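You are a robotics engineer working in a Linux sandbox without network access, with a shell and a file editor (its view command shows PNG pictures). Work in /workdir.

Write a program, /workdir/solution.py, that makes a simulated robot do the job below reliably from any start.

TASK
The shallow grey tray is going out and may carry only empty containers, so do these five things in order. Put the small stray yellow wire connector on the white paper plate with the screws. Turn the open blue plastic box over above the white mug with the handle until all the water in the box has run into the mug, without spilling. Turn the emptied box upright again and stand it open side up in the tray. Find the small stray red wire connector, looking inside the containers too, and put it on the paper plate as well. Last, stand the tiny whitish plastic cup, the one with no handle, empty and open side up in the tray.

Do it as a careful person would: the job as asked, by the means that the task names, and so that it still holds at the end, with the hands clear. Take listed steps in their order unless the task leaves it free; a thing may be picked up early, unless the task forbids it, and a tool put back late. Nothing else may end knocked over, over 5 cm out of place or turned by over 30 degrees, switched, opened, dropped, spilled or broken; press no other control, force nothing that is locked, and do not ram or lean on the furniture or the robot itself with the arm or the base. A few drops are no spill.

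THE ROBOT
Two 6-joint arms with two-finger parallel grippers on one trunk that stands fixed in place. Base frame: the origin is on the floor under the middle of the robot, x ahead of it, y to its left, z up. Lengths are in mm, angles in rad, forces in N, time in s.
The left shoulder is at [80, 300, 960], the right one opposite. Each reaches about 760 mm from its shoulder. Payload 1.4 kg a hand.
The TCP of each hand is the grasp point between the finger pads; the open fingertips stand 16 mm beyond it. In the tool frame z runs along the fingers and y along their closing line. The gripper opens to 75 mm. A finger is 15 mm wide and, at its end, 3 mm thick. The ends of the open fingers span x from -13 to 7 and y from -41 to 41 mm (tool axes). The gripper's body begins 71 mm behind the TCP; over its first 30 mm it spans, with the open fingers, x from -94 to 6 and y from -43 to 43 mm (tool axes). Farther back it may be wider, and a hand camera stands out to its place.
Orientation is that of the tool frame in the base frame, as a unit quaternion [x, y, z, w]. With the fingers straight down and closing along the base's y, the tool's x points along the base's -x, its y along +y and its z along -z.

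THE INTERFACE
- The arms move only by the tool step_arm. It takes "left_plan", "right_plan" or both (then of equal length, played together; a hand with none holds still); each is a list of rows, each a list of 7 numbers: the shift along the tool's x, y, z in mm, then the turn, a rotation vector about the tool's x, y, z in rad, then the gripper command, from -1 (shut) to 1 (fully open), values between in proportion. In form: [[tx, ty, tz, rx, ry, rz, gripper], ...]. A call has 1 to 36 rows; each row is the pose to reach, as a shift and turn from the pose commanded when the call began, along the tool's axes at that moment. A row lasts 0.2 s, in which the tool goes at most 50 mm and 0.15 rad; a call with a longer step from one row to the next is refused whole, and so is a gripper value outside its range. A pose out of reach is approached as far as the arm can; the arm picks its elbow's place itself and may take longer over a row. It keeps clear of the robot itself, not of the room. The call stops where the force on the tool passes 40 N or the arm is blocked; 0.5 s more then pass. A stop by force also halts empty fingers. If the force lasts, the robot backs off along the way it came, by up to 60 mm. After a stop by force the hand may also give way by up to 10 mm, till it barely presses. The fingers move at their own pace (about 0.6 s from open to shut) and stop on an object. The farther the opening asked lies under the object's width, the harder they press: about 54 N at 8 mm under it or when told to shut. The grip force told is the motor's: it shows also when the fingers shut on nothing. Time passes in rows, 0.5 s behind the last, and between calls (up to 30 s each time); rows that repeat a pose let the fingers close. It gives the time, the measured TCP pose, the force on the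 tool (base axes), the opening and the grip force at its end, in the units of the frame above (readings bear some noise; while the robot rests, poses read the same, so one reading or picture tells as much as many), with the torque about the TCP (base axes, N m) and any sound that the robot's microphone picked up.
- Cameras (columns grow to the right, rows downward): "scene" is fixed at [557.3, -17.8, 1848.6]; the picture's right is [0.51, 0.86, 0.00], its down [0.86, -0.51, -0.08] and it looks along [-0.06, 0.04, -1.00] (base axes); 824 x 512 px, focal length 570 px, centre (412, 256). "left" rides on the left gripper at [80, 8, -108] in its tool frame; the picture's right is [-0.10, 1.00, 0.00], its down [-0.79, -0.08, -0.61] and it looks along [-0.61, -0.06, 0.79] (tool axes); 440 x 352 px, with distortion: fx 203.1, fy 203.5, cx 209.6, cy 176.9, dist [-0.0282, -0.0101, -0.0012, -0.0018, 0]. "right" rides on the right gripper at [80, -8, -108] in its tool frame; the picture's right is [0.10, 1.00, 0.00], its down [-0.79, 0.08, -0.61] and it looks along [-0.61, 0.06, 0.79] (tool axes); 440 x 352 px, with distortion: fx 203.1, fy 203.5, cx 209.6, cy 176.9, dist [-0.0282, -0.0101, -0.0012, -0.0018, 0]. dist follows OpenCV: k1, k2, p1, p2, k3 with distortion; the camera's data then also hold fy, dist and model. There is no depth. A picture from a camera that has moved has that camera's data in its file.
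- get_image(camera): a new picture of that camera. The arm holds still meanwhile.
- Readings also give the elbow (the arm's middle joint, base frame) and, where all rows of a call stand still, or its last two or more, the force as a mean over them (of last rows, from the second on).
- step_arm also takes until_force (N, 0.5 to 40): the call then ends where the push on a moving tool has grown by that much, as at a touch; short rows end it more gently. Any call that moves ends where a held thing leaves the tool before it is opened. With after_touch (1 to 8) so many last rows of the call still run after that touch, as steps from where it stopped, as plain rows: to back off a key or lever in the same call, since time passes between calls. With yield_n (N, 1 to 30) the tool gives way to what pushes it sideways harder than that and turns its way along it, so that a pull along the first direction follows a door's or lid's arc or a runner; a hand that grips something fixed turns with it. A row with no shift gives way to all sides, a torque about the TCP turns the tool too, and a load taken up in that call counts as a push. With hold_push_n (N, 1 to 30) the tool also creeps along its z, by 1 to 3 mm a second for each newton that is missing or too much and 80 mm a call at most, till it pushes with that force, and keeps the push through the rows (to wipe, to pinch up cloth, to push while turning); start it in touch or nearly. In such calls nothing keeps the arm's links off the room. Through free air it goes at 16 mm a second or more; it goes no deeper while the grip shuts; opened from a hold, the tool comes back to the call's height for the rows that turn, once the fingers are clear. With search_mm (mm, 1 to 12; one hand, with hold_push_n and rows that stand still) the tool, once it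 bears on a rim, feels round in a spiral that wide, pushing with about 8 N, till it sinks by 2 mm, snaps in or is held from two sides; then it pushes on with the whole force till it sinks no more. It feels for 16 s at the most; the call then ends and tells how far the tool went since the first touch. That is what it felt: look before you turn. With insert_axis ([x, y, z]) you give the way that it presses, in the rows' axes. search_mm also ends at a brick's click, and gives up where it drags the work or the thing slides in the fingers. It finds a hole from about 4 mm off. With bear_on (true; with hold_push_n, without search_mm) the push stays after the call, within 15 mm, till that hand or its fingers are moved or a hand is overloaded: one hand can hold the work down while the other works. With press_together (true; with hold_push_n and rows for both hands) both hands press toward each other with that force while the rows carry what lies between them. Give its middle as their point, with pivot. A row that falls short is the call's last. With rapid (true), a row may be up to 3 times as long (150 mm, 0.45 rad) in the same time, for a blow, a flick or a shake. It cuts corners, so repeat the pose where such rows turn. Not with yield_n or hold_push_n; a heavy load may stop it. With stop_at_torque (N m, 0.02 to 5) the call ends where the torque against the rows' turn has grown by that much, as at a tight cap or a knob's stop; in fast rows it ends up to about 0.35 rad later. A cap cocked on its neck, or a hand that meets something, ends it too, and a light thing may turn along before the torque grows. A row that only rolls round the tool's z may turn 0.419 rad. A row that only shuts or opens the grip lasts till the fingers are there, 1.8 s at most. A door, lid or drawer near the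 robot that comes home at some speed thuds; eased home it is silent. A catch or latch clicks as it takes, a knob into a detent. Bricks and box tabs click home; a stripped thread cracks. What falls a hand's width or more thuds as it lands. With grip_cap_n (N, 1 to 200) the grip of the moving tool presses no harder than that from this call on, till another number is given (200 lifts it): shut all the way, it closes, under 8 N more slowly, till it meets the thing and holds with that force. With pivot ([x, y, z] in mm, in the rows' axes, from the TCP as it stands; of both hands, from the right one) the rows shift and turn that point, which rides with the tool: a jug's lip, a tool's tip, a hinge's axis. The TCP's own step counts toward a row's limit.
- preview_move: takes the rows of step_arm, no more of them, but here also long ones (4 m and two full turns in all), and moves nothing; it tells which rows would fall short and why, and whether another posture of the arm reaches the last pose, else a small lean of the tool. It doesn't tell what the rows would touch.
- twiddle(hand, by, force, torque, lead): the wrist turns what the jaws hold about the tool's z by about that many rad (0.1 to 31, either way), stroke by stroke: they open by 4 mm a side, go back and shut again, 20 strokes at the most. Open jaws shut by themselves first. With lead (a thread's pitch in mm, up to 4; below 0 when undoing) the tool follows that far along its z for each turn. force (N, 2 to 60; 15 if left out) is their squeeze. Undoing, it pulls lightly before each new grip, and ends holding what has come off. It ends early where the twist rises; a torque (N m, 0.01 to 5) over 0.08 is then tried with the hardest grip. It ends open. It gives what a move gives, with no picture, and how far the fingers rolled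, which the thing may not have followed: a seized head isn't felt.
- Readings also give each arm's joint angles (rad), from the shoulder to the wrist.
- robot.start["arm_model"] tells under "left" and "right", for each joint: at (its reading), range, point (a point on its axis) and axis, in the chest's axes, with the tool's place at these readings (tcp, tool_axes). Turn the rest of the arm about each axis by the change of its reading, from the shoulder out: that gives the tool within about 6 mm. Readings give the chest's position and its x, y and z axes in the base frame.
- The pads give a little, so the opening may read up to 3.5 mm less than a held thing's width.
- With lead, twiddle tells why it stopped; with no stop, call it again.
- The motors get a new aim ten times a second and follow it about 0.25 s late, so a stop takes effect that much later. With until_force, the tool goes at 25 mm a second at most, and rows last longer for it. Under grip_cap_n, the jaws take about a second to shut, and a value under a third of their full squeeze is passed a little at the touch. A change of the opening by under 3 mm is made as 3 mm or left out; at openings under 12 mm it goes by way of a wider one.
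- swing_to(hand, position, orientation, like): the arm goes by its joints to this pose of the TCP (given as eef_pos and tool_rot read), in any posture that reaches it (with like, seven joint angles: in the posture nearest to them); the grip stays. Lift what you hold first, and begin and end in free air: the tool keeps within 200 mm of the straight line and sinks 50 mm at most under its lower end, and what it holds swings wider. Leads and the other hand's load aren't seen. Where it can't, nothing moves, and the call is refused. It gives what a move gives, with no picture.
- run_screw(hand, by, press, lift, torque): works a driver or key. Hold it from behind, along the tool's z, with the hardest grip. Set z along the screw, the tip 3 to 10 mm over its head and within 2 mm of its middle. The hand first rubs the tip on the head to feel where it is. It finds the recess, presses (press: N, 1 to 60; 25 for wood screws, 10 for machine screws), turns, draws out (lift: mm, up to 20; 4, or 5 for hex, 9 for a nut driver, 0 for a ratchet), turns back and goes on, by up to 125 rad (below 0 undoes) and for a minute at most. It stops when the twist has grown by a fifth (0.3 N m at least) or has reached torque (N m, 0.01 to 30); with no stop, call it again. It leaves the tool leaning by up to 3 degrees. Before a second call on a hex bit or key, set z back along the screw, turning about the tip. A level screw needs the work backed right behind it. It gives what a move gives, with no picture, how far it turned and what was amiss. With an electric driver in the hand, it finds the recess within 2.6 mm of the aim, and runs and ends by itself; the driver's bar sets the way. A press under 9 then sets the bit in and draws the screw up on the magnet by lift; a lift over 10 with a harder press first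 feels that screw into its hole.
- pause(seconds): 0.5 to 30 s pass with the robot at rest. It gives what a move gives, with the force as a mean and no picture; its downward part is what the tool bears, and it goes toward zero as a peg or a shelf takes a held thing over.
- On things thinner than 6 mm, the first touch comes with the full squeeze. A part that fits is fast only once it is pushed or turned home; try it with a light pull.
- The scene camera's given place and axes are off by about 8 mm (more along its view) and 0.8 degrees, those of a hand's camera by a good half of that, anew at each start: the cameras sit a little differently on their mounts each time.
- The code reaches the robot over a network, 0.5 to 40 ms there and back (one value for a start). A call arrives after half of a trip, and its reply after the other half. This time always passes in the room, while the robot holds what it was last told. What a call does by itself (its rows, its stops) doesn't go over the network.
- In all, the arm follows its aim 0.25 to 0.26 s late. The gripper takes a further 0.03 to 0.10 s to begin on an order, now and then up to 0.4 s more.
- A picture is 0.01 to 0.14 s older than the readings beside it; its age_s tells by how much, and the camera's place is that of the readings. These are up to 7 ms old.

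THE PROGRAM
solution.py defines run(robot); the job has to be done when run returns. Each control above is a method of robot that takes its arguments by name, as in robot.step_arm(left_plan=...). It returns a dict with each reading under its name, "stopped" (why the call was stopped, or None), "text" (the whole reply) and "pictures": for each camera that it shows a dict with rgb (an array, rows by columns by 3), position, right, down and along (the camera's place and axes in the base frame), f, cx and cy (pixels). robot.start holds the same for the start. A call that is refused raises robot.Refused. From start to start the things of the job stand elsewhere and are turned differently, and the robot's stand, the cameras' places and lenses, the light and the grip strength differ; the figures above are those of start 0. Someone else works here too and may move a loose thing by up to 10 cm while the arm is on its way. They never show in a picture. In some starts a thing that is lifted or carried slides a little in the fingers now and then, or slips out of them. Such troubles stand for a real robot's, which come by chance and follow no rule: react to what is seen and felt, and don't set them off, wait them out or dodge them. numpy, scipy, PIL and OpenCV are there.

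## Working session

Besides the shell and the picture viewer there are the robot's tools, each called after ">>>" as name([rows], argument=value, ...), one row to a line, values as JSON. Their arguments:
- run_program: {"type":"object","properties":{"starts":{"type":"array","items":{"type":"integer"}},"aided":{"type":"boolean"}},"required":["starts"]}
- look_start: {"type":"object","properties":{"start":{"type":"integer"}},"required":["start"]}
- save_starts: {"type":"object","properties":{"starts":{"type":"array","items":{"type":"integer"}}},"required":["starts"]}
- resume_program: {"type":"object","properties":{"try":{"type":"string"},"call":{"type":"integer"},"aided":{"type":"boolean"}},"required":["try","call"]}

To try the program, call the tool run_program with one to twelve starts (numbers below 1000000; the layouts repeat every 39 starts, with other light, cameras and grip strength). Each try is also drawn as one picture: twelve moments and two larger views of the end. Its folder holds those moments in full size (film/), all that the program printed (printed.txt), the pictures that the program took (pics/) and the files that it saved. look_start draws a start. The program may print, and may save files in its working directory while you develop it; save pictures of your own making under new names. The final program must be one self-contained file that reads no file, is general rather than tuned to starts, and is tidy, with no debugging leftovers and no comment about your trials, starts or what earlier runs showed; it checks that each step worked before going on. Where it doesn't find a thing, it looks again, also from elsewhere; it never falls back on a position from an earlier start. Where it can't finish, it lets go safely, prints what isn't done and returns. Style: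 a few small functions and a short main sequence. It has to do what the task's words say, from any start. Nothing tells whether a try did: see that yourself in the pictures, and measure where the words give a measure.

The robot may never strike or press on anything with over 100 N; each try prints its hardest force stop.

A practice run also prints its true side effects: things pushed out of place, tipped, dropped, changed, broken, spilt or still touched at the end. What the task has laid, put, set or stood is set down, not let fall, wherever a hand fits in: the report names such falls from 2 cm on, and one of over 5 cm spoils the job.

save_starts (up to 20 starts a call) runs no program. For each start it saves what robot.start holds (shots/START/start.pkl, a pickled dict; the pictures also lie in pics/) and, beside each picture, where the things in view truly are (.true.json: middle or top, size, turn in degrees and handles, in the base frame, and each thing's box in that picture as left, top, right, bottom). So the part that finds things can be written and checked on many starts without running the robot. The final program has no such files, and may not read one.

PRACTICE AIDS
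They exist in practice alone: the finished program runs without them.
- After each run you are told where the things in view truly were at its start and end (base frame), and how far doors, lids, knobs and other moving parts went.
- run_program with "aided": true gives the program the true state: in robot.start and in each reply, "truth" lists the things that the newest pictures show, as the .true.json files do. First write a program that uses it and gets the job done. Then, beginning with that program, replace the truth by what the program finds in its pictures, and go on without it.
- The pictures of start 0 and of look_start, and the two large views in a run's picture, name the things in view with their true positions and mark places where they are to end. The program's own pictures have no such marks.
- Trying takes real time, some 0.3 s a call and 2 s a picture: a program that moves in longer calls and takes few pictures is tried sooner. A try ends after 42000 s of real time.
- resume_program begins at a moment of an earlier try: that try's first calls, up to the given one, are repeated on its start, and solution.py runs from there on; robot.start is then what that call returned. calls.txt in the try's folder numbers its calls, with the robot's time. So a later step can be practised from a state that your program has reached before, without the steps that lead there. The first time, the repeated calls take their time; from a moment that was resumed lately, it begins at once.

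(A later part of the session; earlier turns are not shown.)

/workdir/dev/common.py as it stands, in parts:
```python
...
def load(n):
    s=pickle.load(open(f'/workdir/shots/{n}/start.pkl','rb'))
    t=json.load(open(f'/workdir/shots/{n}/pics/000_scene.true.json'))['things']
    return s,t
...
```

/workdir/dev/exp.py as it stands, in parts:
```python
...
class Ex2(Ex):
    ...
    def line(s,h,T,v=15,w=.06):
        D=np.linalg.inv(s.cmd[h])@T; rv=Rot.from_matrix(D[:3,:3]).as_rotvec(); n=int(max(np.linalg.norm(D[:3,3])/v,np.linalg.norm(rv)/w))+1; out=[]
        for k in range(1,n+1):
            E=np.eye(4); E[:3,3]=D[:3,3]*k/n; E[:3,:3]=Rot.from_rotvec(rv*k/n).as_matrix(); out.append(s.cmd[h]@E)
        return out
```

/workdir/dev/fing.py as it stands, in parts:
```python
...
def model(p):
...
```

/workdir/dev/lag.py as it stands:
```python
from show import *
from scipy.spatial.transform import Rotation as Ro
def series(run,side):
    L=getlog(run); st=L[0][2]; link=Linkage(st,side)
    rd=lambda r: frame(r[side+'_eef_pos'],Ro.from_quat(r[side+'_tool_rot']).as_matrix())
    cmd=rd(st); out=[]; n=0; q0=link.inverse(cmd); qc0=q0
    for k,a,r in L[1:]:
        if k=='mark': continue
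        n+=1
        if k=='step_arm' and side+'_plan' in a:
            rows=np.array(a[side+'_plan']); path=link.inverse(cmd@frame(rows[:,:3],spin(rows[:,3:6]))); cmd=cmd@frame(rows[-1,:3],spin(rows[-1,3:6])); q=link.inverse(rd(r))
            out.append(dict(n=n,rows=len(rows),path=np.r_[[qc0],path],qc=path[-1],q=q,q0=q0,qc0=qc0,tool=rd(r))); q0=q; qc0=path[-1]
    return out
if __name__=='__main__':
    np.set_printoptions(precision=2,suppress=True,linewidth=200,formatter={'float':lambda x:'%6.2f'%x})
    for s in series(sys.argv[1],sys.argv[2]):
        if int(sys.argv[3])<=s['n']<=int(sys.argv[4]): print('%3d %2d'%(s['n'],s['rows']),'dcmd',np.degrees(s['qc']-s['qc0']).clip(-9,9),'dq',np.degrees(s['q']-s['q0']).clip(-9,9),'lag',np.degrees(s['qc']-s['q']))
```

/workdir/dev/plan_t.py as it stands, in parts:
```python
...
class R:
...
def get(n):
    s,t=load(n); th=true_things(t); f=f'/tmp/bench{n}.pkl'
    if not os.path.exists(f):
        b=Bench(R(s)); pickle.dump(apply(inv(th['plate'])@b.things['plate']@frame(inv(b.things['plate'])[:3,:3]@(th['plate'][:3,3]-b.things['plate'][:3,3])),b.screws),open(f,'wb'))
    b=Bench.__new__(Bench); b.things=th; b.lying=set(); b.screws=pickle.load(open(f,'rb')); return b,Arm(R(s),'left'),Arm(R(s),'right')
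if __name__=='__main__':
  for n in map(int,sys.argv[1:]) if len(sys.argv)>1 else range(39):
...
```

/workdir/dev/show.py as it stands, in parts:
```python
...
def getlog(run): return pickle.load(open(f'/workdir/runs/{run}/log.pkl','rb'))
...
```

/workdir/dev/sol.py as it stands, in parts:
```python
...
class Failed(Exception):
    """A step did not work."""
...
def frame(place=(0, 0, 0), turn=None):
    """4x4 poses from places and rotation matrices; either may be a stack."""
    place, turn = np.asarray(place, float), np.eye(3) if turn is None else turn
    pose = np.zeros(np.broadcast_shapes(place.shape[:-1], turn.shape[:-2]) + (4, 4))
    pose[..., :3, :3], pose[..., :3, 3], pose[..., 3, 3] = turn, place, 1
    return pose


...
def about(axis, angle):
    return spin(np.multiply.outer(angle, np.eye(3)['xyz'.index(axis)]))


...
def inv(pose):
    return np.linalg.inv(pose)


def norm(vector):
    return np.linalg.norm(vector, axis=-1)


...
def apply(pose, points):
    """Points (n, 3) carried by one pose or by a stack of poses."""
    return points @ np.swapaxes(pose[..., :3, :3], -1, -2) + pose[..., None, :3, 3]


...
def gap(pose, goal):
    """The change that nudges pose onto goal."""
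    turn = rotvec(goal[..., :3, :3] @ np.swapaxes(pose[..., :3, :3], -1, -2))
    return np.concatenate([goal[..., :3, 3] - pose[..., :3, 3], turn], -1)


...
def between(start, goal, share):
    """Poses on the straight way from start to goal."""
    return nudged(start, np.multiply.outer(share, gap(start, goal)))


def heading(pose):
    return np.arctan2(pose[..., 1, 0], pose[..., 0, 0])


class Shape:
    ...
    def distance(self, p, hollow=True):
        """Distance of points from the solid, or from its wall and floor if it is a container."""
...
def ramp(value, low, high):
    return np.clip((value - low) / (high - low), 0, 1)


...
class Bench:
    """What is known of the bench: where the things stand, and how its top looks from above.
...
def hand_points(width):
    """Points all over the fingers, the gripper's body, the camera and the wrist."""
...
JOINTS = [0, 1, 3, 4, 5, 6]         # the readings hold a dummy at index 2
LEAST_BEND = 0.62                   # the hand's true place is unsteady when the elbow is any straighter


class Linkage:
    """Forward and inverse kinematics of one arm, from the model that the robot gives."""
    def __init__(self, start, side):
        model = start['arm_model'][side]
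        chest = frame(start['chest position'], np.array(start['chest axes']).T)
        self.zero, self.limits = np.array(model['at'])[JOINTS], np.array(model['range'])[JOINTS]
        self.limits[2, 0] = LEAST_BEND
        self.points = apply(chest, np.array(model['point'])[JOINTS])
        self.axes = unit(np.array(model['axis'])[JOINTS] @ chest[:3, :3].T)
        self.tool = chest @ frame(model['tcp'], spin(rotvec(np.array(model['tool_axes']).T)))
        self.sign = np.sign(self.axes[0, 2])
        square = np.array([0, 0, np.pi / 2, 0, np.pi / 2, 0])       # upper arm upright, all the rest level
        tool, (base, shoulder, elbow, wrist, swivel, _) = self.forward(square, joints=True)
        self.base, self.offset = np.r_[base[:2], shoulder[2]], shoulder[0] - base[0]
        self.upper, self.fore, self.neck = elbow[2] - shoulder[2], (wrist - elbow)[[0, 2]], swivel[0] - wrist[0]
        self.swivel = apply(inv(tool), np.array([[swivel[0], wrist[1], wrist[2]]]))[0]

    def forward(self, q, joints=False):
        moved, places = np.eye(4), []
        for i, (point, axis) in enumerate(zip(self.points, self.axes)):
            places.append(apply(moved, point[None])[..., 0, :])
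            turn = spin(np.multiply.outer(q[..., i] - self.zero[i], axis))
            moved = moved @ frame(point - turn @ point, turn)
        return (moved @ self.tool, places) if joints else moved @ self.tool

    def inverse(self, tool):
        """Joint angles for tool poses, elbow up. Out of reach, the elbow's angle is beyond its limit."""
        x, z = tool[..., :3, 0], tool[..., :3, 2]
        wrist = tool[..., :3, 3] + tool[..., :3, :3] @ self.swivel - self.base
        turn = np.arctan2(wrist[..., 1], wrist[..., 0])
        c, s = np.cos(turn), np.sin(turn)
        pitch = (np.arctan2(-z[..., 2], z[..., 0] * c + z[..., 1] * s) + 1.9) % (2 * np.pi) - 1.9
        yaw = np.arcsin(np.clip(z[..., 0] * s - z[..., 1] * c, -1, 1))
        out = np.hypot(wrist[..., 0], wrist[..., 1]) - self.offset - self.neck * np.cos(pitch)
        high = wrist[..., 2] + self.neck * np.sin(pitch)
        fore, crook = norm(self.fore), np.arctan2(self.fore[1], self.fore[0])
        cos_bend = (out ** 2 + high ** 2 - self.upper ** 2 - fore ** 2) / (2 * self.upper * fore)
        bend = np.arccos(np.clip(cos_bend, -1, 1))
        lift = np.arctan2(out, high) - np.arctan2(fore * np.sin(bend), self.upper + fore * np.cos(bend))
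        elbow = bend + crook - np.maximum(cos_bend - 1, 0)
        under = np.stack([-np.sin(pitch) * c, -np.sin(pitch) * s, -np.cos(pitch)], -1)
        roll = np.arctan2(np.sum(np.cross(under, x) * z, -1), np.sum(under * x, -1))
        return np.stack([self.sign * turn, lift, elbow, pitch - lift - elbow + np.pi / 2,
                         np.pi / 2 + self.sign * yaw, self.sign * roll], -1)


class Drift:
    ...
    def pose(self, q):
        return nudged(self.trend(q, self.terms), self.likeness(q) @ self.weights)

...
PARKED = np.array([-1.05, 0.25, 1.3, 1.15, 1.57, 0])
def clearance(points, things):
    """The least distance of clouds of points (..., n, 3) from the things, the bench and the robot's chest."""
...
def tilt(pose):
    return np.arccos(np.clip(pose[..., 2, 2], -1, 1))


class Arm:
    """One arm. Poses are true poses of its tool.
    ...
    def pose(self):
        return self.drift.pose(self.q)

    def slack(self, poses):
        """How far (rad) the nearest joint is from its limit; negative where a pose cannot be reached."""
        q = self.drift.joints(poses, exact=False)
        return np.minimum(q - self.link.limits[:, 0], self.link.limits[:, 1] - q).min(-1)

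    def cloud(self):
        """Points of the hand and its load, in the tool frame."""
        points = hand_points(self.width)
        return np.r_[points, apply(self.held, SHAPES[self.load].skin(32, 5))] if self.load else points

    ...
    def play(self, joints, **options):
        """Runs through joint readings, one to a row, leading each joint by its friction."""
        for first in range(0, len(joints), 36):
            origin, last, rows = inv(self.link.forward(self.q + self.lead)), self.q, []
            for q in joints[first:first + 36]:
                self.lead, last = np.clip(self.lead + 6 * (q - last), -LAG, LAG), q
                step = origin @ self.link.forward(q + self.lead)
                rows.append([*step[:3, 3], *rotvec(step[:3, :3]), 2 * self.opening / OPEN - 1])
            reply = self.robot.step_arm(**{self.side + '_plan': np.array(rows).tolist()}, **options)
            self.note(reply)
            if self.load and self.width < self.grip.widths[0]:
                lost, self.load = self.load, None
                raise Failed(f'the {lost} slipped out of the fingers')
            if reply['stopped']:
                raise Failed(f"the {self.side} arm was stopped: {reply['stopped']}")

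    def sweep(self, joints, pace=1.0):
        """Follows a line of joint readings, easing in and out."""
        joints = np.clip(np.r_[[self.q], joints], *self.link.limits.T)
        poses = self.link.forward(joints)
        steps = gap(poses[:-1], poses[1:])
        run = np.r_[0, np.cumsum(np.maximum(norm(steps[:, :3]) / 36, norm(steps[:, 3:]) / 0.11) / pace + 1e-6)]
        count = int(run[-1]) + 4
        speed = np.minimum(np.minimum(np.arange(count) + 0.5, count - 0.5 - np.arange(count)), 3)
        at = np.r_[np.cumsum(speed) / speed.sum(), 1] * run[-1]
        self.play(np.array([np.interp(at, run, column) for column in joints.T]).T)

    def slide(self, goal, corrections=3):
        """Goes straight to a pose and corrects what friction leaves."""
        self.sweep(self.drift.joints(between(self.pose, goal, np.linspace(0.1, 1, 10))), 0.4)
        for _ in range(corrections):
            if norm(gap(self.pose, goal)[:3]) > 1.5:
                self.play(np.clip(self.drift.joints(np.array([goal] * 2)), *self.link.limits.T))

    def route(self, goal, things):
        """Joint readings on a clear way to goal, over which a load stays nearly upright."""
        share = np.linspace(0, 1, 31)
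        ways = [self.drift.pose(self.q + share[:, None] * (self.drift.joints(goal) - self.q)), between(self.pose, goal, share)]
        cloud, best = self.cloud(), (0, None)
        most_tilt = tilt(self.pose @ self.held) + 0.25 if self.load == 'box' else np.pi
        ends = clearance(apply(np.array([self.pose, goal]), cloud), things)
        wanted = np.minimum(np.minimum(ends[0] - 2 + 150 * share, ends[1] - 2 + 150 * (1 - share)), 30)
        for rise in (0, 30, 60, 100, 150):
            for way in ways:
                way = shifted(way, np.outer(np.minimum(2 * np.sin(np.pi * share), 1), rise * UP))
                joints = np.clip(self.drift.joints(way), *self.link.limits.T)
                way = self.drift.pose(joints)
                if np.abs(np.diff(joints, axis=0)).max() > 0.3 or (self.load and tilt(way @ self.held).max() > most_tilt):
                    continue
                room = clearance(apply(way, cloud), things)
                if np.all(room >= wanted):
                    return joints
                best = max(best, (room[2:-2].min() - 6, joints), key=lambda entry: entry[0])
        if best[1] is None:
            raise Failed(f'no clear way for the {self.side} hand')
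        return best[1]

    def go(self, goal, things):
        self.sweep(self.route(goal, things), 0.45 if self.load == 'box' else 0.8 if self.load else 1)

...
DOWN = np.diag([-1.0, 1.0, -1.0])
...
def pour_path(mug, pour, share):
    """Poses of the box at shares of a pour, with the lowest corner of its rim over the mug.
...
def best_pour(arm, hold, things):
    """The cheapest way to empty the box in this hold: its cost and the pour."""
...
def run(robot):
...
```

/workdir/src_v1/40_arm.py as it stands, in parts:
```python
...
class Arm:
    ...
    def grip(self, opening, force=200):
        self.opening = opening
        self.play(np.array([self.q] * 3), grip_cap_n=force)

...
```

```bash
cd /workdir/dev; cat > t.py <<'E'
from lag import *
np.set_printoptions(precision=1,suppress=True,linewidth=200,formatter={'float':lambda x:'%7.1f'%x})
L=getlog('010_start44'); link=Linkage(L[0][2],'left')
th=[r for k,a,r in L if k=='mark' and a=='survey'][-1]['things']
print({k:v[:3,3].round() for k,v in th.items()})
for s in series('010_start44','left'):
    if 92<=s['n']<=93:
        for q in s['path']:
            T=link.forward(q); P=apply(T,hand_points(69)); d=SHAPES['can'].distance(P-th['can'][:3,3])
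            print(s['n'],np.degrees(q),T[:3,3],'%.0f'%d.min(),hand_points(69)[d.argmin()], '%.0f'%clearance(P,th))
E
python3 t.py; tail -22 ../runs/010_start45/trace.txt
```

```text
{'plate': array([  650.0,   -80.0,   747.0]), 'tray': array([  465.0,    86.0,   747.0]), 'mug': array([  609.0,   177.0,   747.0]), 'handle': array([  573.0,   134.0,   747.0]), 'cup': array([  336.0,  -122.0,   747.0]), 'can': array([  432.0,  -122.0,   747.0]), 'yellow': array([  640.0,  -140.0,   751.0]), 'box': array([  427.0,   124.0,   751.0]), 'red': array([  602.0,   -78.0,   751.0])}
92 [  -60.9    14.6    75.6    65.3    88.9    -0.3] [  252.9   640.2  1037.7] 676 [  106.0   -20.0  -104.0] 156
92 [  -60.0    15.0    74.5    66.1    89.1    -0.8] [  258.0   638.2  1040.0] 676 [  106.0   -20.0  -104.0] 158
92 [  -58.2    16.3    71.2    68.5    89.5    -2.2] [  267.6   634.7  1046.9] 676 [  106.0   -20.0  -104.0] 165
92 [  -55.2    18.6    65.3    72.6    89.6    -4.5] [  284.7   627.2  1058.2] 677 [  106.0   -20.0  -104.0] 173
92 [  -51.6    21.8    57.4    77.9    89.7    -7.3] [  305.0   617.0  1071.5] 677 [  106.0   -20.0  -104.0] 177
92 [  -48.1    25.8    48.3    83.7    89.9   -10.1] [  325.2   605.9  1084.2] 678 [  106.0   -20.0  -104.0] 182
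92 [  -44.6    31.3    36.9    87.6    90.0   -12.8] [  353.2   603.0  1095.5] 680 [   10.0   -60.5   -62.0] 196
92 [  -42.4    35.9    34.9    88.4    90.1   -14.6] [  371.7   599.7  1071.1] 668 [   10.0   -60.5   -62.0] 193
92 [  -40.4    40.4    34.9    88.4    90.2   -16.2] [  386.9   594.6  1039.1] 654 [   10.0   -60.5   -62.0] 192
92 [  -37.2    42.0    34.9    88.4    90.3   -18.7] [  403.5   579.4  1027.7] 635 [   10.0   -60.5   -62.0] 203
92 [  -33.7    42.8    34.8    88.4    90.4   -21.5] [  420.0   560.7  1022.0] 616 [   10.0   -60.5   -62.0] 218
92 [  -30.2    43.6    34.8    88.4    90.6   -24.2] [  435.5   541.1  1016.3] 596 [   10.0   -60.5   -62.0] 229
92 [  -26.7    44.4    34.8    88.4    90.7   -27.0] [  450.0   520.5  1010.5] 576 [   10.0   -60.5   -62.0] 225
92 [  -23.2    45.2    34.8    88.4    90.8   -29.8] [  463.3   499.0  1004.8] 556 [  -23.3   -60.5   -62.0] 222
92 [  -19.7    46.0    34.8    88.4    91.0   -32.5] [  475.5   476.8   999.0] 531 [  -58.0   -59.5   -58.0] 218
92 [  -16.2    46.9    34.8    88.4    91.1   -35.3] [  486.5   453.7   993.2] 502 [  -90.0   -60.5   -62.0] 215
92 [  -12.7    47.7    34.8    88.4    91.2   -38.0] [  496.2   429.9   987.3] 472 [  -90.0   -60.5   -62.0] 211
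92 [   -9.3    48.5    34.8    88.4    91.4   -40.8] [  504.6   405.4   981.5] 443 [  -90.0   -60.5   -62.0] 208
92 [   -5.8    49.3    34.8    88.4    91.5   -43.5] [  511.6   380.4   975.5] 414 [  -90.0   -60.5   -62.0] 201
92 [   -2.3    50.1    34.8    88.4    91.6   -46.3] [  517.2   354.8   969.5] 385 [  -90.0   -60.5   -62.0] 181
92 [    1.2    50.9    34.8    88.4    91.7   -49.0] [  521.4   328.8   963.5] 356 [  -90.0   -60.5   -62.0] 163
92 [    4.6    51.8    34.8    88.4    91.9   -51.7] [  524.0   302.4   957.4] 328 [  -90.0   -60.5   -62.0] 146
92 [    8.1    52.6    34.8    88.4    92.0   -54.5] [  525.1   275.8   951.3] 300 [  -90.0   -60.5   -62.0] 126
92 [   11.6    53.4    34.9    88.4    92.1   -57.2] [  524.6   248.9   945.1] 274 [  -90.0   -60.5   -62.0] 105
92 [   15.0    54.2    34.9    88.4    92.2   -60.0] [  522.5   222.0   938.9] 248 [  -90.0   -60.5   -62.0] 89
92 [   18.5    55.0    34.9    88.4    92.3   -62.7] [  518.8   195.1   932.6] 223 [  -90.0   -60.5   -62.0] 78
92 [   21.9    55.9    34.9    88.4    92.5   -65.4] [  513.4   168.3   926.3] 200 [  -90.0   -60.5   -62.0] 73
92 [   25.4    56.7    34.9    88.4    92.6   -68.2] [  506.4   141.7   919.9] 179 [  -90.0   -60.5   -62.0] 71
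92 [   28.8    57.5    35.0    88.3    92.7   -70.9] [  497.7   115.4   913.4] 157 [  -90.0   -34.5   -62.0] 73
92 [   32.3    58.3    35.0    88.3    92.8   -73.6] [  487.4    89.5   906.9] 135 [  -90.0    34.5   -62.0] 71
92 [   35.7    59.1    35.0    88.3    92.9   -76.4] [  475.4    64.2   900.3] 107 [  -90.0    34.5   -62.0] 66
92 [   39.2    60.0    35.1    88.3    93.0   -79.1] [  461.8    39.6   893.6] 84 [  -90.0    60.5   -62.0] 62
92 [   42.6    60.5    35.1    88.3    93.1   -81.8] [  447.0    15.6   889.3] 69 [  -31.6    43.3   -21.0] 64
92 [   45.8    56.5    35.2    88.2    93.2   -84.4] [  434.7    -9.3   920.6] 66 [  -10.6    38.0    10.0] 66
92 [   48.8    54.5    38.0    84.3    93.3   -86.8] [  425.3   -36.3   925.8] 50 [   -6.3    37.4    15.4] 50
92 [   51.9    53.3    41.8    79.8    93.4   -89.2] [  412.2   -61.4   919.5] 38 [   -6.3    34.5    15.4] 38
92 [   55.0    53.2    47.0    75.2    93.5   -91.7] [  392.9   -81.8   897.2] 15 [   -6.3    34.5    15.4] 15
93 [   55.0    53.2    47.0    75.2    93.5   -91.7] [  392.9   -81.8   897.2] 15 [   -6.3    34.5    15.4] 15
93 [   58.4    55.4    49.0    72.5    92.8   -94.1] [  369.6  -103.3   869.6] 8 [    6.4    38.7     4.0] 8
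93 [   61.0    56.4    51.4    69.6    93.4   -96.2] [  352.9  -117.6   851.5] 32 [    6.4    34.5     4.0] 32
93 [   62.5    57.0    52.8    67.9    93.4   -97.4] [  341.8  -126.1   840.4] 47 [    6.4    34.5     4.0] 45
93 [   63.1    57.2    53.2    67.3    93.4   -97.9] [  338.0  -128.7   836.7] 52 [    6.4    34.5     4.0] 42
93 [   63.1    57.2    53.2    67.3    93.4   -97.9] [  338.0  -128.7   836.7] 52 [    6.4    34.5     4.0] 42
97 211 Setback: there is no way to take the red.
98 211 SURVEY pla 1.22/0.65, tra 0.75/0.62, box 0.95/0.51, mug 1.07/0.57, can 0.47/-, cup 0.00/0.11 UNSEEN, yel 0.61/-, red 0.70/- blue 0.89
98 211 PICK red left inf None open 25
98 211 Setback: there is no way to take the red.
99 211 SURVEY pla 1.22/0.65, tra 0.75/0.62, box 0.95/0.50, mug 1.07/0.57, can 0.48/-, cup 0.00/0.03 UNSEEN, yel 0.61/-, red 0.72/- blue 0.88
99 211 PICK red left inf None open 25
99 211 Setback: there is no way to take the red.
100 211 SURVEY pla 1.23/0.65, tra 0.76/0.62, box 0.95/0.51, mug 1.07/0.57, can 0.47/-, cup 0.00/0.10 UNSEEN, yel 0.60/-, red 0.71/- blue 0.86
100 211 PICK red left inf None open 25
100 211 Setback: there is no way to take the red.
101 211 SURVEY pla 1.22/0.65, tra 0.75/0.62, box 0.94/0.50, mug 1.06/0.57, can 0.47/-, cup 0.00/0.05 UNSEEN, yel 0.60/-, red 0.71/- blue 0.90
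101 211 PICK red left inf None open 25
101 211 Setback: there is no way to take the red.
102 211 SURVEY pla 1.23/0.65, tra 0.75/0.61, box 0.94/0.50, mug 1.07/0.57, can 0.47/-, cup 0.00/0.07 UNSEEN, yel 0.61/-, red 0.71/- blue 0.89
102 211 PICK red left inf None open 25
102 211 Setback: there is no way to take the red.
103 211 SURVEY pla 1.22/0.65, tra 0.76/0.62, box 0.94/0.50, mug 1.07/0.56, can 0.47/-, cup 0.00/0.06 UNSEEN, yel 0.60/-, red 0.71/- blue 0.93
103 211 PICK red left inf None open 25
103 211 Setback: there is no way to take the red.
104 211 SURVEY pla 1.22/0.65, tra 0.76/0.62, box 0.94/0.50, mug 1.07/0.57, can 0.48/-, cup 0.00/0.13 UNSEEN, yel 0.60/-, red 0.71/- blue 0.94
104 211 Not done: the red to the plate; the cup to the tray.
104 211 real 1338
```

```bash
cd /workdir; cp -r src src_v2; python3 - <<'E'
import re
p='/workdir/src/35_kin.py'; s=open(p).read()
s=s.replace('''LEAST_BEND = 0.62                   # the hand's true place is unsteady when the elbow is any straighter
''','''LEAST_BEND = 0.62                   # the hand's true place is unsteady when the elbow is any straighter
RESERVE = np.array([0.04, 0.04, 0.04, 0.03, 0.15, 0.04])    # of each joint's range, kept free at both ends
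''')
s=s.replace('''        self.zero, self.limits = np.array(model['at'])[JOINTS], np.array(model['range'])[JOINTS]
        self.limits[2, 0] = LEAST_BEND
''','''        self.zero, (low, high) = np.array(model['at'])[JOINTS], np.array(model['range'])[JOINTS].T
        self.low, self.high = low + RESERVE, high - RESERVE
        self.low[2] = LEAST_BEND
''')
s=s.replace('''        self.upper, self.fore, self.neck = elbow[2] - shoulder[2], (wrist - elbow)[[0, 2]], swivel[0] - wrist[0]
''','''        self.upper, self.fore, self.neck = elbow[2] - shoulder[2], norm((wrist - elbow)[[0, 2]]), swivel[0] - wrist[0]
        self.crook = np.arcsin((wrist[2] - elbow[2]) / self.fore)    # the elbow's angle when the arm is straight
''')
s=s.replace('''        fore, crook = norm(self.fore), np.arctan2(self.fore[1], self.fore[0])
        cos_bend = (out ** 2 + high ** 2 - self.upper ** 2 - fore ** 2) / (2 * self.upper * fore)
''','''        cos_bend = (out ** 2 + high ** 2 - self.upper ** 2 - self.fore ** 2) / (2 * self.upper * self.fore)
''')
s=s.replace('np.arctan2(fore * np.sin(bend), self.upper + fore * np.cos(bend))','np.arctan2(self.fore * np.sin(bend), self.upper + self.fore * np.cos(bend))')
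s=s.replace('elbow = bend + crook -','elbow = bend + self.crook -')
s+='''
    def slack(self, q):
        """How far (rad) the nearest joint is from its limit. For the elbow, 0.1 stands for 20 mm of spare reach."""
        under, bend = q - self.low, q[..., 2] - self.crook
        under[..., 2] = (bend * np.abs(bend) - (LEAST_BEND - self.crook) ** 2) / 3
        return np.minimum(under, self.high - q).min(-1)

    def bounded(self, q):
        """The joint angles within their limits. An elbow that is too straight bends so that the hand draws back in line."""
        more = np.clip(LEAST_BEND - q[..., 2:3], 0, LEAST_BEND - self.crook)
        return np.clip(q - more * [0, 0.5, 0, 0.5, 0, 0], self.low, self.high)
'''
open(p,'w').write(s)

p='/workdir/src/40_arm.py'; s=open(p).read()
a=s.index('    def slack(self, poses):'); b=s.index('    def cloud(self):')
s=s[:a]+'''    def slack(self, poses):
        """How far the joints are from their limits at these poses; negative where one cannot be reached."""
        return self.link.slack(self.drift.joints(poses, exact=False))

'''+s[b:]
s=s.replace('''            if reply['stopped']:
                raise Failed(f"the {self.side} arm was stopped: {reply['stopped']}")
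''','''            if reply['stopped'] or np.abs(self.q - last).max() > 0.1:
                raise Failed(f"the {self.side} arm did not arrive ({reply['stopped'] or 'it fell short'})")
''')
s=s.replace("joints = np.clip(np.r_[[self.q], joints], *self.link.limits.T)","joints = np.r_[[self.q], self.link.bounded(joints)]")
s=s.replace("self.play(np.clip(self.drift.joints(np.array([goal] * 2)), *self.link.limits.T))","self.play(self.link.bounded(self.drift.joints(np.array([goal] * 2))))")
a=s.index('    def route(self, goal, things):'); b=s.index('    def go(self, goal, things):')
s=s[:a]+'''    def route(self, goal, things):
        """Joint readings on a clear way to goal, over which the box stays nearly upright."""
        share, ends, cloud = np.linspace(0, 1, 41)[:, None], np.array([self.pose, goal]), self.cloud()
        most_tilt = tilt(ends @ self.held).max() + 0.2 if self.load == 'box' else np.pi
        room_at_ends, best = clearance(apply(ends, cloud), things), (np.inf, None)
        for rise in (0, 0.08, 0.16, 0.25, 0.35):                    # the shoulder raises the arm by this angle on the way
            along, hump = ramp(share, 0.6 * rise, 1 - 0.6 * rise), rise * ramp(np.abs(share - 0.5), 0.5, 0.25)
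            for joints in (self.q + along * (self.drift.joints(goal) - self.q), self.drift.joints(between(*ends, along[:, 0]))):
                joints = self.link.bounded(joints + hump * [0, -1, 0, 1, 0, 0])
                way = self.drift.pose(joints)
                if np.abs(np.diff(joints, axis=0)).max() > 0.3 or (self.load and tilt(way @ self.held).max() > most_tilt):
                    continue
                wanted = np.minimum(room_at_ends + 0.2 * norm(way[:, None, :3, 3] - ends[:, :3, 3]), 35).min(1)
                lack = np.max(1 - clearance(apply(way, cloud), things) / np.maximum(wanted, 1))
                if lack < 0.15:
                    return joints
                best = min(best, (lack, joints), key=lambda entry: entry[0])
        if best[0] > 0.5:
            raise Failed(f'there is no clear way for the {self.side} hand')
        return best[1]

'''+s[b:]
open(p,'w').write(s)
E
cat > dev/dry.py <<'E'
"""kinematic dry run of the whole job on true poses"""
from plan_t import *
import sol as S, sys
OUT=[]
def play(arm,joints,**k):
    b=CUR['b']; T=arm.link.forward(joints); 
    CUR['rows']+=len(joints)
    st=S.gap(np.r_[[arm.link.forward(arm.q)],T][:-1],T); assert S.norm(st[:,:3]).max()<48 and S.norm(st[:,3:]).max()<0.145,'step'
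    arm.q=joints[-1].copy(); arm.read=T[-1]
    arm.width=arm.opening if arm.opening else np.mean(arm.grip.widths)
S.Arm.play=play
S.Arm.look=lambda arm,b: None
S.Bench.check=lambda *a: None
S.Bench.survey=lambda *a: None
S.Bench.box_blueness=lambda b: 1
oldroute=S.Arm.route
def route(arm,goal,th):
    j=oldroute(arm,goal,th); way=arm.drift.pose(j); room=S.clearance(S.apply(way,arm.cloud()),th)
    far=(S.norm(way[:,:3,3]-way[0,:3,3])>40)&(S.norm(way[:,:3,3]-way[-1,:3,3])>40)
    m=room[far].min(initial=99)
    if m<20 or room.min()<10: CUR['line']+=' <room %.0f/%.0f ends %.0f %.0f>'%(m,room.min(),room[0],room[-1])
    return j
S.Arm.route=route
oldpick=S.pick
def pick(plan,name,b):
    CUR['line']+=' | %s%s %s %.1f'%(name[0],'W' if plan.grip is S.END_WALL else '',plan.arm.side[0].upper(),plan.cost)
    if plan.hold is not None: CUR['line']+=' l%.0f s%.2f'%(np.degrees(np.arcsin(plan.hold[2,0])),plan.arm.slack(b.things[name]@plan.hold))
    return oldpick(plan,name,b)
S.pick=pick
oldpour=S.pour
def pour(arm,b):
    c,how=S.best_pour(arm,S.inv(arm.held),b.things); T=S.pour_path(b.things['mug'],how,np.linspace(0,1,21))@S.inv(arm.held); q=arm.drift.joints(T)
    CUR['line']+=' P %.1f s%.2f e%.0f j5 %.0f t%.0f'%(c,arm.slack(T).min(),np.degrees(q[:,2].min()),np.degrees(np.abs(q[:,4]-np.pi/2).max()),np.degrees(how[3]))
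    return oldpour(arm,b)
S.pour=pour
CUR={}
def one(n,change=None):
    s,t=load(n); b=pickle.load(open(f'/tmp/B{n}.pkl','rb')); b0,L,Rr=get(n); b.things=b0.things; b.screws=b0.screws; b.unseen=set(); b.lying=set(); b.pours=0
    for a in (L,Rr): a.q=S.PARKED.copy()
    CUR.update(b=b,line='%2d'%n,rows=0); t0=time.time()
    if change: change(b)
    S.prepare=lambda robot:(b,[L,Rr])
    def pr(m):
        if 'done.' not in m: CUR['line']+=' !'+m[9:45]
    S.print=pr
    class Rob: Refused=KeyError
    S.run(Rob); print(CUR['line'][:420],'%.0fs'%(time.time()-t0),flush=True)
if __name__=='__main__':
    for n in map(int,sys.argv[1:]) if len(sys.argv)>1 else range(39): one(n)
E
cd dev; python3 build.py; export OMP_NUM_THREADS=1 OPENBLAS_NUM_THREADS=1; (python3 dry.py $(seq 0 19) > /tmp/d1.txt 2>&1 &  python3 dry.py $(seq 20 38) > /tmp/d2.txt 2>&1; wait); cat /tmp/d1.txt /tmp/d2.txt
```

```text
 0 | y R 1.4 l-32 s0.62 | b L 2.8 l-50 s0.90 P 1.5 s0.13 e55 j5 67 t115 | r R 2.4 l-32 s0.56 | c R 0.7 l6 s0.21 6s
Traceback (most recent call last):
  File "/workdir/dev/dry.py", line 49, in <module>
    for n in map(int,sys.argv[1:]) if len(sys.argv)>1 else range(39): one(n)
                                                                      ~~~^^^
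  File "/workdir/dev/dry.py", line 47, in one
    S.run(Rob); print(CUR['line'][:420],'%.0fs'%(time.time()-t0),flush=True)
    ~~~~~^^^^^
  File "/workdir/dev/sol.py", line 1248, in run
    move(arms, todo[0], bench)
    ~~~~^^^^^^^^^^^^^^^^^^^^^^
  File "/workdir/dev/sol.py", line 1211, in move
    return turn_box(min(arms, key=lambda arm: norm(arm.link.base - bench.things['box'][:3, 3])), bench)
  File "/workdir/dev/sol.py", line 1221, in turn_box
    places = handier_spots(arm, bench)
  File "/workdir/dev/sol.py", line 1029, in handier_spots
    fit = np.isfinite(cost) & (sample(bench.top.astype(np.float32), foot).mean(1) > 0.85)
                                      ^^^^^^^^^
AttributeError: 'Bench' object has no attribute 'top'
20 | y R 1.7 l-36 s0.44 | b L 1.9 l-50 s0.91 P 0.9 s0.19 e69 j5 68 t115 | r R 2.5 l-32 s0.61 | c L 1.0 l-12 s0.33 6s
21 | y R 0.4 l-28 s0.81 | b L 3.4 l-50 s0.57 P 1.0 s0.16 e72 j5 70 t115 | r R 1.2 l-20 s0.43 | c R 1.2 l0 s0.43 7s
22 | y R 0.6 l-36 s0.38 | b L 1.9 l-50 s0.59 P 0.9 s0.17 e65 j5 70 t115 | r R 2.1 l-24 s0.58 | c R 0.6 l0 s0.33 6s
23 | y R 0.6 l-36 s0.73 | b L 1.9 l-50 s0.58 P 0.9 s0.18 e74 j5 66 t115 | r R 2.1 l-28 s0.47 | c R 0.5 l6 s0.39 6s
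24 | y R 1.9 l-36 s0.44 | b L 3.7 l-50 s0.43 P 1.4 s0.13 e56 j5 66 t115 | r R 3.3 l-36 s0.48 | c L 1.0 l-12 s0.33 5s
25 | y R 0.4 l-24 s0.56 | b L 4.0 l-50 s0.60 P 1.4 s0.16 e72 j5 66 t115 | r R 1.3 l-32 s0.37 | c R 1.3 l0 s0.43 7s
26 | y R 0.7 l-36 s0.38 | b L 4.1 l-50 s0.52 P 1.5 s0.16 e70 j5 66 t115 | r R 1.4 l-24 s0.52 | c R 0.5 l0 s0.33 7s
Traceback (most recent call last):
  File "/workdir/dev/dry.py", line 49, in <module>
    for n in map(int,sys.argv[1:]) if len(sys.argv)>1 else range(39): one(n)
                                                                      ~~~^^^
  File "/workdir/dev/dry.py", line 47, in one
    S.run(Rob); print(CUR['line'][:420],'%.0fs'%(time.time()-t0),flush=True)
    ~~~~~^^^^^
  File "/workdir/dev/sol.py", line 1248, in run
    move(arms, todo[0], bench)
    ~~~~^^^^^^^^^^^^^^^^^^^^^^
  File "/workdir/dev/sol.py", line 1211, in move
    return turn_box(min(arms, key=lambda arm: norm(arm.link.base - bench.things['box'][:3, 3])), bench)
  File "/workdir/dev/sol.py", line 1221, in turn_box
    places = handier_spots(arm, bench)
  File "/workdir/dev/sol.py", line 1029, in handier_spots
    fit = np.isfinite(cost) & (sample(bench.top.astype(np.float32), foot).mean(1) > 0.85)
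                                      ^^^^^^^^^
AttributeError: 'Bench' object has no attribute 'top'
```

```bash
cd /workdir/dev; export OMP_NUM_THREADS=1 OPENBLAS_NUM_THREADS=1; cat > mkb.py <<'E'
from plan_t import *
for n in map(int,sys.argv[1:]):
    s,t=load(n); b=Bench(R(s)); b.robot=None; b.ground.fields={}; pickle.dump(b,open(f'/tmp/B{n}.pkl','wb'))
E
(python3 mkb.py $(seq 0 19) & python3 mkb.py $(seq 20 38); wait)
(python3 dry.py $(seq 0 19) > /tmp/d1.txt 2>&1 &  python3 dry.py $(seq 20 38) > /tmp/d2.txt 2>&1; wait); cat /tmp/d1.txt /tmp/d2.txt
```

```text
 0 | y R 1.4 l-32 s0.62 | b L 2.8 l-50 s0.90 P 1.5 s0.13 e55 j5 67 t115 | r R 2.4 l-32 s0.56 | c R 0.7 l6 s0.21 7s
 1 | y R 1.3 l-36 s0.66 | bW L 1.8 l-25 s0.27 | b L 3.9 l-50 s0.85 P 2.6 s0.07 e48 j5 69 t115 | r R 2.6 l-28 s0.68 | c R 0.7 l6 s0.21 7s
 2 | y R 2.8 l-36 s0.31 | bW L 1.9 l-25 s0.33 | b L 3.0 l-50 s0.99 P 1.9 s0.13 e62 j5 72 t115 | r R 5.0 l-36 s0.53 | c R 0.5 l-30 s0.59 5s
 3 | y R 0.6 l-36 s0.38 | b L 1.9 l-50 s0.62 P 1.0 s0.15 e63 j5 71 t115 | r R 1.5 l-24 s0.58 | c R 0.6 l0 s0.33 7s
 4 | y R 0.4 l-24 s0.47 | b L 2.0 l-50 s0.41 P 0.8 s0.18 e80 j5 69 t115 | r R 1.5 l-32 s0.37 | c R 1.3 l0 s0.43 7s
 5 | y R 1.7 l-36 s0.43 | b L 1.9 l-50 s0.64 P 0.9 s0.21 e69 j5 67 t115 | r R 3.4 l-36 s0.68 | c L 1.0 l-6 s0.34 7s
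 6 | y R 2.0 l-36 s0.44 | b L 1.9 l-50 s0.56 P 0.9 s0.19 e62 j5 68 t115 | r R 3.2 l-36 s0.57 | c L 0.9 l-6 s0.34 7s
 7 | y R 0.6 l-36 s0.66 | b L 4.3 l-40 s0.75 P 3.2 s0.19 e62 j5 66 t105 | r R 1.7 l-24 s0.52 | c R 0.6 l0 s0.33 8s
 8 | y R 1.6 l-36 s0.45 | b L 3.4 l-50 s0.93 P 2.1 s0.11 e64 j5 73 t115 | r R 2.2 l-28 s0.39 | c R 0.8 l6 s0.21 7s
 9 | y R 1.9 l-36 s0.28 | b L 1.7 l-50 s0.88 P 0.8 s0.19 e62 j5 68 t115 | r R 3.0 l-36 s0.57 | c L 1.0 l-12 s0.33 6s
10 | y R 0.6 l-36 s0.71 | b L 1.8 l-50 s0.61 P 0.8 s0.20 e64 j5 68 t115 | r R 1.7 l-24 s0.58 | c R 0.6 l6 s0.39 7s
11 | y R 2.7 l-36 s0.40 | b L 3.7 l-50 s0.91 P 2.7 s0.08 e62 j5 75 t115 | r R 5.2 l-36 s0.48 | c R 0.4 l-30 s0.63 5s
12 | y R 0.6 l-36 s0.56 | b L 2.0 l-50 s0.65 P 0.9 s0.18 e68 j5 69 t115 | r R 1.8 l-28 s0.55 | c R 0.7 l0 s0.33 7s
13 | y R 0.4 l-24 s0.56 | b L 2.8 l-50 s0.21 P 1.3 s0.14 e57 j5 67 t115 | r R 1.1 l-32 s0.27 | c R 1.1 l0 s0.43 8s
14 | y R 0.6 l-36 s0.74 | b L 7.5 l-50 s0.57 P 4.9 s0.06 e46 j5 72 t115 | r R 2.0 l-28 s0.47 | c R 0.6 l0 s0.33 7s
15 | y R 1.2 l-36 s0.30 | b L 3.8 l-50 s1.00 P 2.8 s0.08 e67 j5 75 t115 | r R 2.1 l-28 s0.39 | c R 0.6 l6 s0.21 7s
16 | y R 0.4 l-28 s0.58 | b L 4.0 l-50 s0.44 P 1.3 s0.16 e65 j5 70 t115 | r R 1.3 l-20 s0.42 | c R 1.3 l0 s0.43 8s
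17 | y R 1.3 l-36 s0.67 | b L 3.6 l-50 s0.53 P 2.7 s0.09 e66 j5 74 t115 | r R 2.3 l-28 s0.68 | c R 0.8 l6 s0.21 7s
18 | y R 0.6 l-36 s0.26 | b L 1.9 l-50 s0.86 P 1.0 s0.17 e64 j5 70 t115 | r R 1.6 l-24 s0.52 | c R 0.5 l0 s0.33 7s
19 | y R 0.5 l-32 s0.86 | b L 2.9 l-50 s0.57 P 0.9 s0.20 e65 j5 68 t115 | r R 1.4 l-20 s0.35 | c R 0.7 l6 s0.15 9s
20 | y R 1.7 l-36 s0.44 | b L 1.9 l-50 s0.91 P 0.9 s0.19 e69 j5 68 t115 | r R 2.5 l-32 s0.61 | c L 1.0 l-12 s0.33 6s
21 | y R 0.4 l-28 s0.81 | b L 3.4 l-50 s0.57 P 1.0 s0.16 e72 j5 70 t115 | r R 1.2 l-20 s0.43 | c R 1.2 l0 s0.43 8s
22 | y R 0.6 l-36 s0.38 | b L 1.9 l-50 s0.59 P 0.9 s0.17 e65 j5 70 t115 | r R 2.1 l-24 s0.58 | c R 0.6 l0 s0.33 6s
23 | y R 0.6 l-36 s0.73 | b L 1.9 l-50 s0.58 P 0.9 s0.18 e74 j5 66 t115 | r R 2.1 l-28 s0.47 | c R 0.5 l6 s0.39 7s
24 | y R 1.9 l-36 s0.44 | b L 3.7 l-50 s0.43 P 1.4 s0.13 e56 j5 66 t115 | r R 3.3 l-36 s0.48 | c L 1.0 l-12 s0.33 6s
25 | y R 0.4 l-24 s0.56 | b L 4.0 l-50 s0.60 P 1.4 s0.16 e72 j5 66 t115 | r R 1.3 l-32 s0.37 | c R 1.3 l0 s0.43 8s
26 | y R 0.7 l-36 s0.38 | b L 4.1 l-50 s0.52 P 1.5 s0.16 e70 j5 66 t115 | r R 1.4 l-24 s0.52 | c R 0.5 l0 s0.33 8s
27 | y R 2.7 l-36 s0.40 | bW L 5.0 l-45 s0.29 | b L 3.1 l-50 s0.93 P 2.1 s0.11 e65 j5 73 t115 | r R 5.2 l-36 s0.48 | c R 0.5 l-30 s0.62 5s
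28 | y R 0.4 l-24 s0.72 | b L 2.0 l-50 s0.79 P 0.8 s0.18 e61 j5 69 t115 | r R 1.2 l-32 s0.27 | c R 1.3 l0 s0.43 8s
29 | y R 0.6 l-36 s0.42 | b L 2.0 l-50 s0.54 P 1.0 s0.17 e72 j5 66 t115 | r R 2.2 l-24 s0.58 | c R 0.5 l0 s0.33 7s
30 | y R 0.5 l-32 s0.39 | b L 4.7 l-50 s0.17 P 1.9 s0.12 e74 j5 72 t115 | r R 1.8 l-20 s0.35 | c R 0.6 l6 s0.15 8s
31 | y R 0.6 l-36 s0.38 | b L 2.0 l-50 s0.53 P 1.0 s0.17 e68 j5 66 t115 | r R 1.8 l-24 s0.52 | c R 0.5 l6 s0.39 7s
32 | y R 0.6 l-36 s0.38 | b L 2.2 l-50 s0.77 P 0.9 s0.21 e69 j5 67 t115 | r R 1.9 l-24 s0.52 | c R 0.5 l0 s0.33 7s
33 | y R 2.9 l-36 s0.44 | b L 3.1 l-50 s0.28 P 2.2 s0.11 e53 j5 73 t115 | r R 5.6 l-36 s0.69 | c R 0.4 l-30 s0.59 5s
34 | y R 0.4 l-28 s0.60 | b L 3.7 l-40 s0.18 P 3.2 s0.19 e63 j5 69 t105 | r R 1.2 l-20 s0.43 | c R 1.2 l0 s0.43 9s
35 | y R 1.3 l-36 s0.30 | b L 5.0 l-40 s0.56 P 3.6 s0.18 e61 j5 67 t105 | r R 2.5 l-28 s0.68 | c R 0.7 l6 s0.21 7s
36 | y R 0.6 l-36 s0.42 | b L 2.1 l-50 s0.64 P 0.8 s0.19 e64 j5 69 t115 | r R 1.8 l-24 s0.52 | c R 0.6 l0 s0.33 7s
37 | y R 0.6 l-36 s0.42 | bW L 1.1 l-15 s0.36 | b L 2.1 l-50 s0.78 P 1.0 s0.17 e64 j5 69 t115 | r R 1.7 l-24 s0.52 | c R 0.6 l0 s0.33 7s
38 | y R 1.9 l-36 s0.46 | b L 1.9 l-50 s0.85 P 0.9 s0.21 e73 j5 67 t115 | r R 2.8 l-32 s0.61 | c L 1.0 l-18 s0.39 6s
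```

```bash
cd /workdir/dev; cat > t.py <<'E'
from show import *
import glob
for d in sorted(glob.glob('/workdir/runs/009_*')+glob.glob('/workdir/runs/010_*')):
    L=getlog(d.split('/')[-1]); line=d.split('_start')[1]+':'
    for k,a,r in L:
        if k=='mark' and a=='gauge':
            e=gap(r['before'],r['held'])
            if norm(e[:3])>3.5 or norm(e[3:])>0.05: line+=' %s%d[%.0f %.0f %.0f|%.0f %.0f %.0f]'%(r['load'][0],r['n'],*e[:3],*np.degrees(e[3:]))
    print(line)
E
python3 t.py; cat > t.py <<'E'
from plan_t import *
import sol as S
for n in (14,1,11,15,7,35):
    b,L,Rr=get(n); print(n,'mug',b.things['mug'][:3,3],norm((b.things['mug'][:3,3]-L.link.base)[:2]).round(),'box',b.things['box'][:3,3],np.degrees(heading(b.things['box'])).round())
    for lean in (-50,-40,-30):
      for x in (-15,0,15):
        h=frame([x,0,45],DOWN@about('y',np.radians(lean)))@frame([4,0,0])
        c,how=best_pour(L,h,b.things); T=pour_path(b.things['mug'],how,np.linspace(0,1,11))@h
        print('   ',lean,x,'%.1f'%c,np.degrees(how).round(),(100*L.slack(T)).round().astype(int))
E
python3 t.py | head -32
```

```text
1: b73[-2 -1 -1|1 -2 0] b84[3 -0 1|0 4 1]
11: b43[-2 -1 -1|1 -4 -1] b50[6 1 2|-1 9 0] b52[-2 0 4|-1 -5 -0] b54[-4 -1 -2|0 -6 0] b59[7 1 6|-1 3 0]
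4: c101[-2 -0 -1|5 -12 1] c103[1 -1 -1|3 1 0]
41: b69[-2 0 -1|-0 -3 -0] b85[-6 -0 -5|-1 2 0] c126[-1 2 -2|-3 1 1] c128[-1 -3 -16|0 14 -0]
44: b43[0 -0 -4|-0 -1 -0] b49[-3 -0 -2|1 -5 -0] b59[1 1 1|-2 2 -0] b63[-8 -0 -4|-0 -2 0]
45: b47[-2 -1 -1|2 -3 1] b56[2 0 1|-1 3 -0] b60[-9 -0 -6|-0 0 0]
46: c102[-6 1 6|-1 -5 0] c105[-0 -2 -1|2 -4 1]
47: b44[-3 0 -3|0 -4 -0] b60[-3 -0 5|-0 -1 -0] b65[-11 -0 -12|-0 4 -0]
48: b41[-4 -1 -1|1 -3 0] b60[-8 -0 -6|-0 1 -0]
49: b63[-10 -1 -7|0 2 0] c103[-2 -0 -1|-3 -13 0]
51: b45[-2 -1 -1|2 -3 1] b55[2 0 1|-1 3 -0]
52: b49[4 -0 2|1 1 -0] b64[10 -1 5|1 2 -0] b67[1 -0 2|-1 3 -1] c110[-3 -0 3|-4 -12 1]
53: b46[-1 -1 3|2 -5 -0] b50[-0 0 2|0 -3 0]
66: b67[-1 -1 -1|1 -4 -0] b82[-3 0 4|-0 -4 -0] b86[-11 -0 -8|0 -5 1]
76: b49[-0 0 5|-0 -3 0] b75[-0 0 1|1 -5 1] b85[2 0 2|-1 3 -0] c130[3 0 -3|-2 4 1] c133[-2 -0 0|0 -12 2]
14 mug [655.2 105.6 747. ] 626.0 box [521. 260. 747.] 57.0
    -50 -15 2.3 [-55. 260. 260. 115.] [27 24 21 20 20 19 18 17 16 17 10]
    -50 0 2.2 [-55. 260. 260. 115.] [22 18 16 14 15 14 12 11 11 13 11]
    -50 15 4.9 [-55. 260. 260. 115.] [16 13 10  9  9  8  7  6  6  8 12]
    -40 -15 6.7 [-70. 260. 260. 105.] [24 21 19 18 19 19 18 19 20 12  5]
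    -40 0 7.9 [-70. 260. 260. 105.] [16 14 12 11 12 12 12 12 14 13  6]
    -40 15 inf [ 70.  70.  70. 105.] [ 5  5  5  6  9 12 14 16 19 22  5]
    -30 -15 inf [-70. 140. 140. 115.] [-281 -230 -176 -119  -58  -54  -48  -36  -16   11   12]
    -30 0 inf [-40. 120. 120. 125.] [-298 -250 -202 -148  -94  -85  -86  -93 -109  -57    4]
    -30 15 inf [ 55. 200. 200. 115.] [-284 -240 -195 -147 -110 -112 -112 -106  -89  -48    9]
1 mug [621.   98.9 747. ] 596.0 box [564. 185. 747.] -113.0
    -50 -15 2.6 [-40. 270. 250. 115.] [38 28 19 13 11  9  7  7  9 14 18]
    -50 0 3.2 [ 55.  60.  60. 115.] [40 36 32 30 29 27 25 23 21 20  7]
    -50 15 4.2 [ 55.  70.  70. 105.] [20 20 20 21 25 28 30 31 33 35 32]
    -40 -15 4.1 [ 55.  50.  70. 105.] [37 29 22 17 16 16 16 17 21 24 14]
    -40 0 5.1 [ 55.  50.  70. 105.] [31 22 16 11 10 10 10 12 16 23 15]
    -40 15 8.7 [ 55.  60.  80. 105.] [14 10  7  6  9 12 16 22 28 36  9]
    -30 -15 inf [ 40.  80.  80. 105.] [-45 -33 -20  -7  -5  -5   1   6  11  17   9]
    -30 0 inf [ 40.  80.  80. 105.] [-47 -35 -23  -9  -5  -5  -3   2   7  13   8]
    -30 15 inf [ 55. 200. 200. 115.] [-252 -211 -169 -124 -110 -107 -106 -110  -98  -54    4]
11 mug [630.   98.2 747. ] 605.0 box [540. 238. 747.] -15.0
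    -50 -15 3.1 [-55. 260. 260. 115.] [40 36 33 31 31 29 27 25 23 20  7]
    -50 0 2.7 [-55. 260. 260. 115.] [34 30 27 25 25 24 22 20 19 20  8]
    -50 15 4.0 [-55. 260. 260. 115.] [28 25 21 20 19 18 16 15 14 15 10]
    -40 -15 4.4 [-55. 270. 250. 105.] [32 24 17 13 12 12 12 15 19 26 16]
    -40 0 5.7 [ 55.  60.  80. 105.] [16 11  8  7 10 13 17 22 29 37 10]
    -40 15 inf [ 70.  70.  70. 105.] [14 14 15 17 21 24 26 29 32 26  5]
    -30 -15 inf [ 40.  80.  80. 105.] [-51 -38 -26 -13  -6  -5  -4   1   6  12   9]
    -30 0 inf [ 55. 200. 200. 115.] [-277 -235 -192 -146 -110 -107 -106 -110 -100  -55    4]
    -30 15 inf [ 55. 200. 200. 115.] [-261 -219 -177 -131 -111 -108 -107 -112  -96  -53    5]
15 mug [617.4  88.2 747. ] 596.0 box [529. 160. 747.] 140.0
    -50 -15 2.6 [ 40.  50.  70. 115.] [37 27 18 13 10  9  8  8 10 15 18]
```

```bash
cd /workdir/dev; grep -n "gauge\|slide" ../runs/010_start44/trace.txt | sed -n 14,30p; python3 show.py 010_start44 1.5 61 63
```

```text
41:51 96  slide (-0.0 1.0 -0.1) F (-8 2 -3)
42:53 101   gauge 0.62 (-0.1 -0.0 0.1) (-0.2 -0.2 0.9) tilt 56
44:55 107   gauge 0.57 (1.2 0.1 -0.0) (-0.2 1.5 -0.7) tilt 87
46:59 124   gauge 0.65 (1.0 0.9 1.4) (-1.9 2.3 -0.2) tilt 4
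48:61 128   gauge 0.42 (1.5 0.3 -0.3) (0.2 1.5 0.4) tilt 1
51:62 131  slide (-0.3 0.4 0.8) F (0 1 1)
52:63 131   gauge 0.68 (-8.2 -0.5 -4.2) (-0.2 -1.6 0.4) tilt 1
55:64 133  slide (2.1 2.0 12.4) F (-2 -0 7)
57:66 136  slide (-1.4 1.4 -5.0) F (-0 1 -3)
62:73 155  slide (-0.1 0.2 -0.6) F (-3 -1 0)
65:78 161  slide (1.5 1.7 0.8) F (1 1 2)
67:80 165  slide (-1.1 -0.9 -1.4) F (0 0 -2)
71:85 173  slide (1.0 -0.3 -0.1) F (-0 0 2)
74:87 175  slide (0.2 0.1 0.8) F (-6 -2 2)
76:89 180  slide (-2.2 -0.9 -7.3) F (-4 -2 -2)
```

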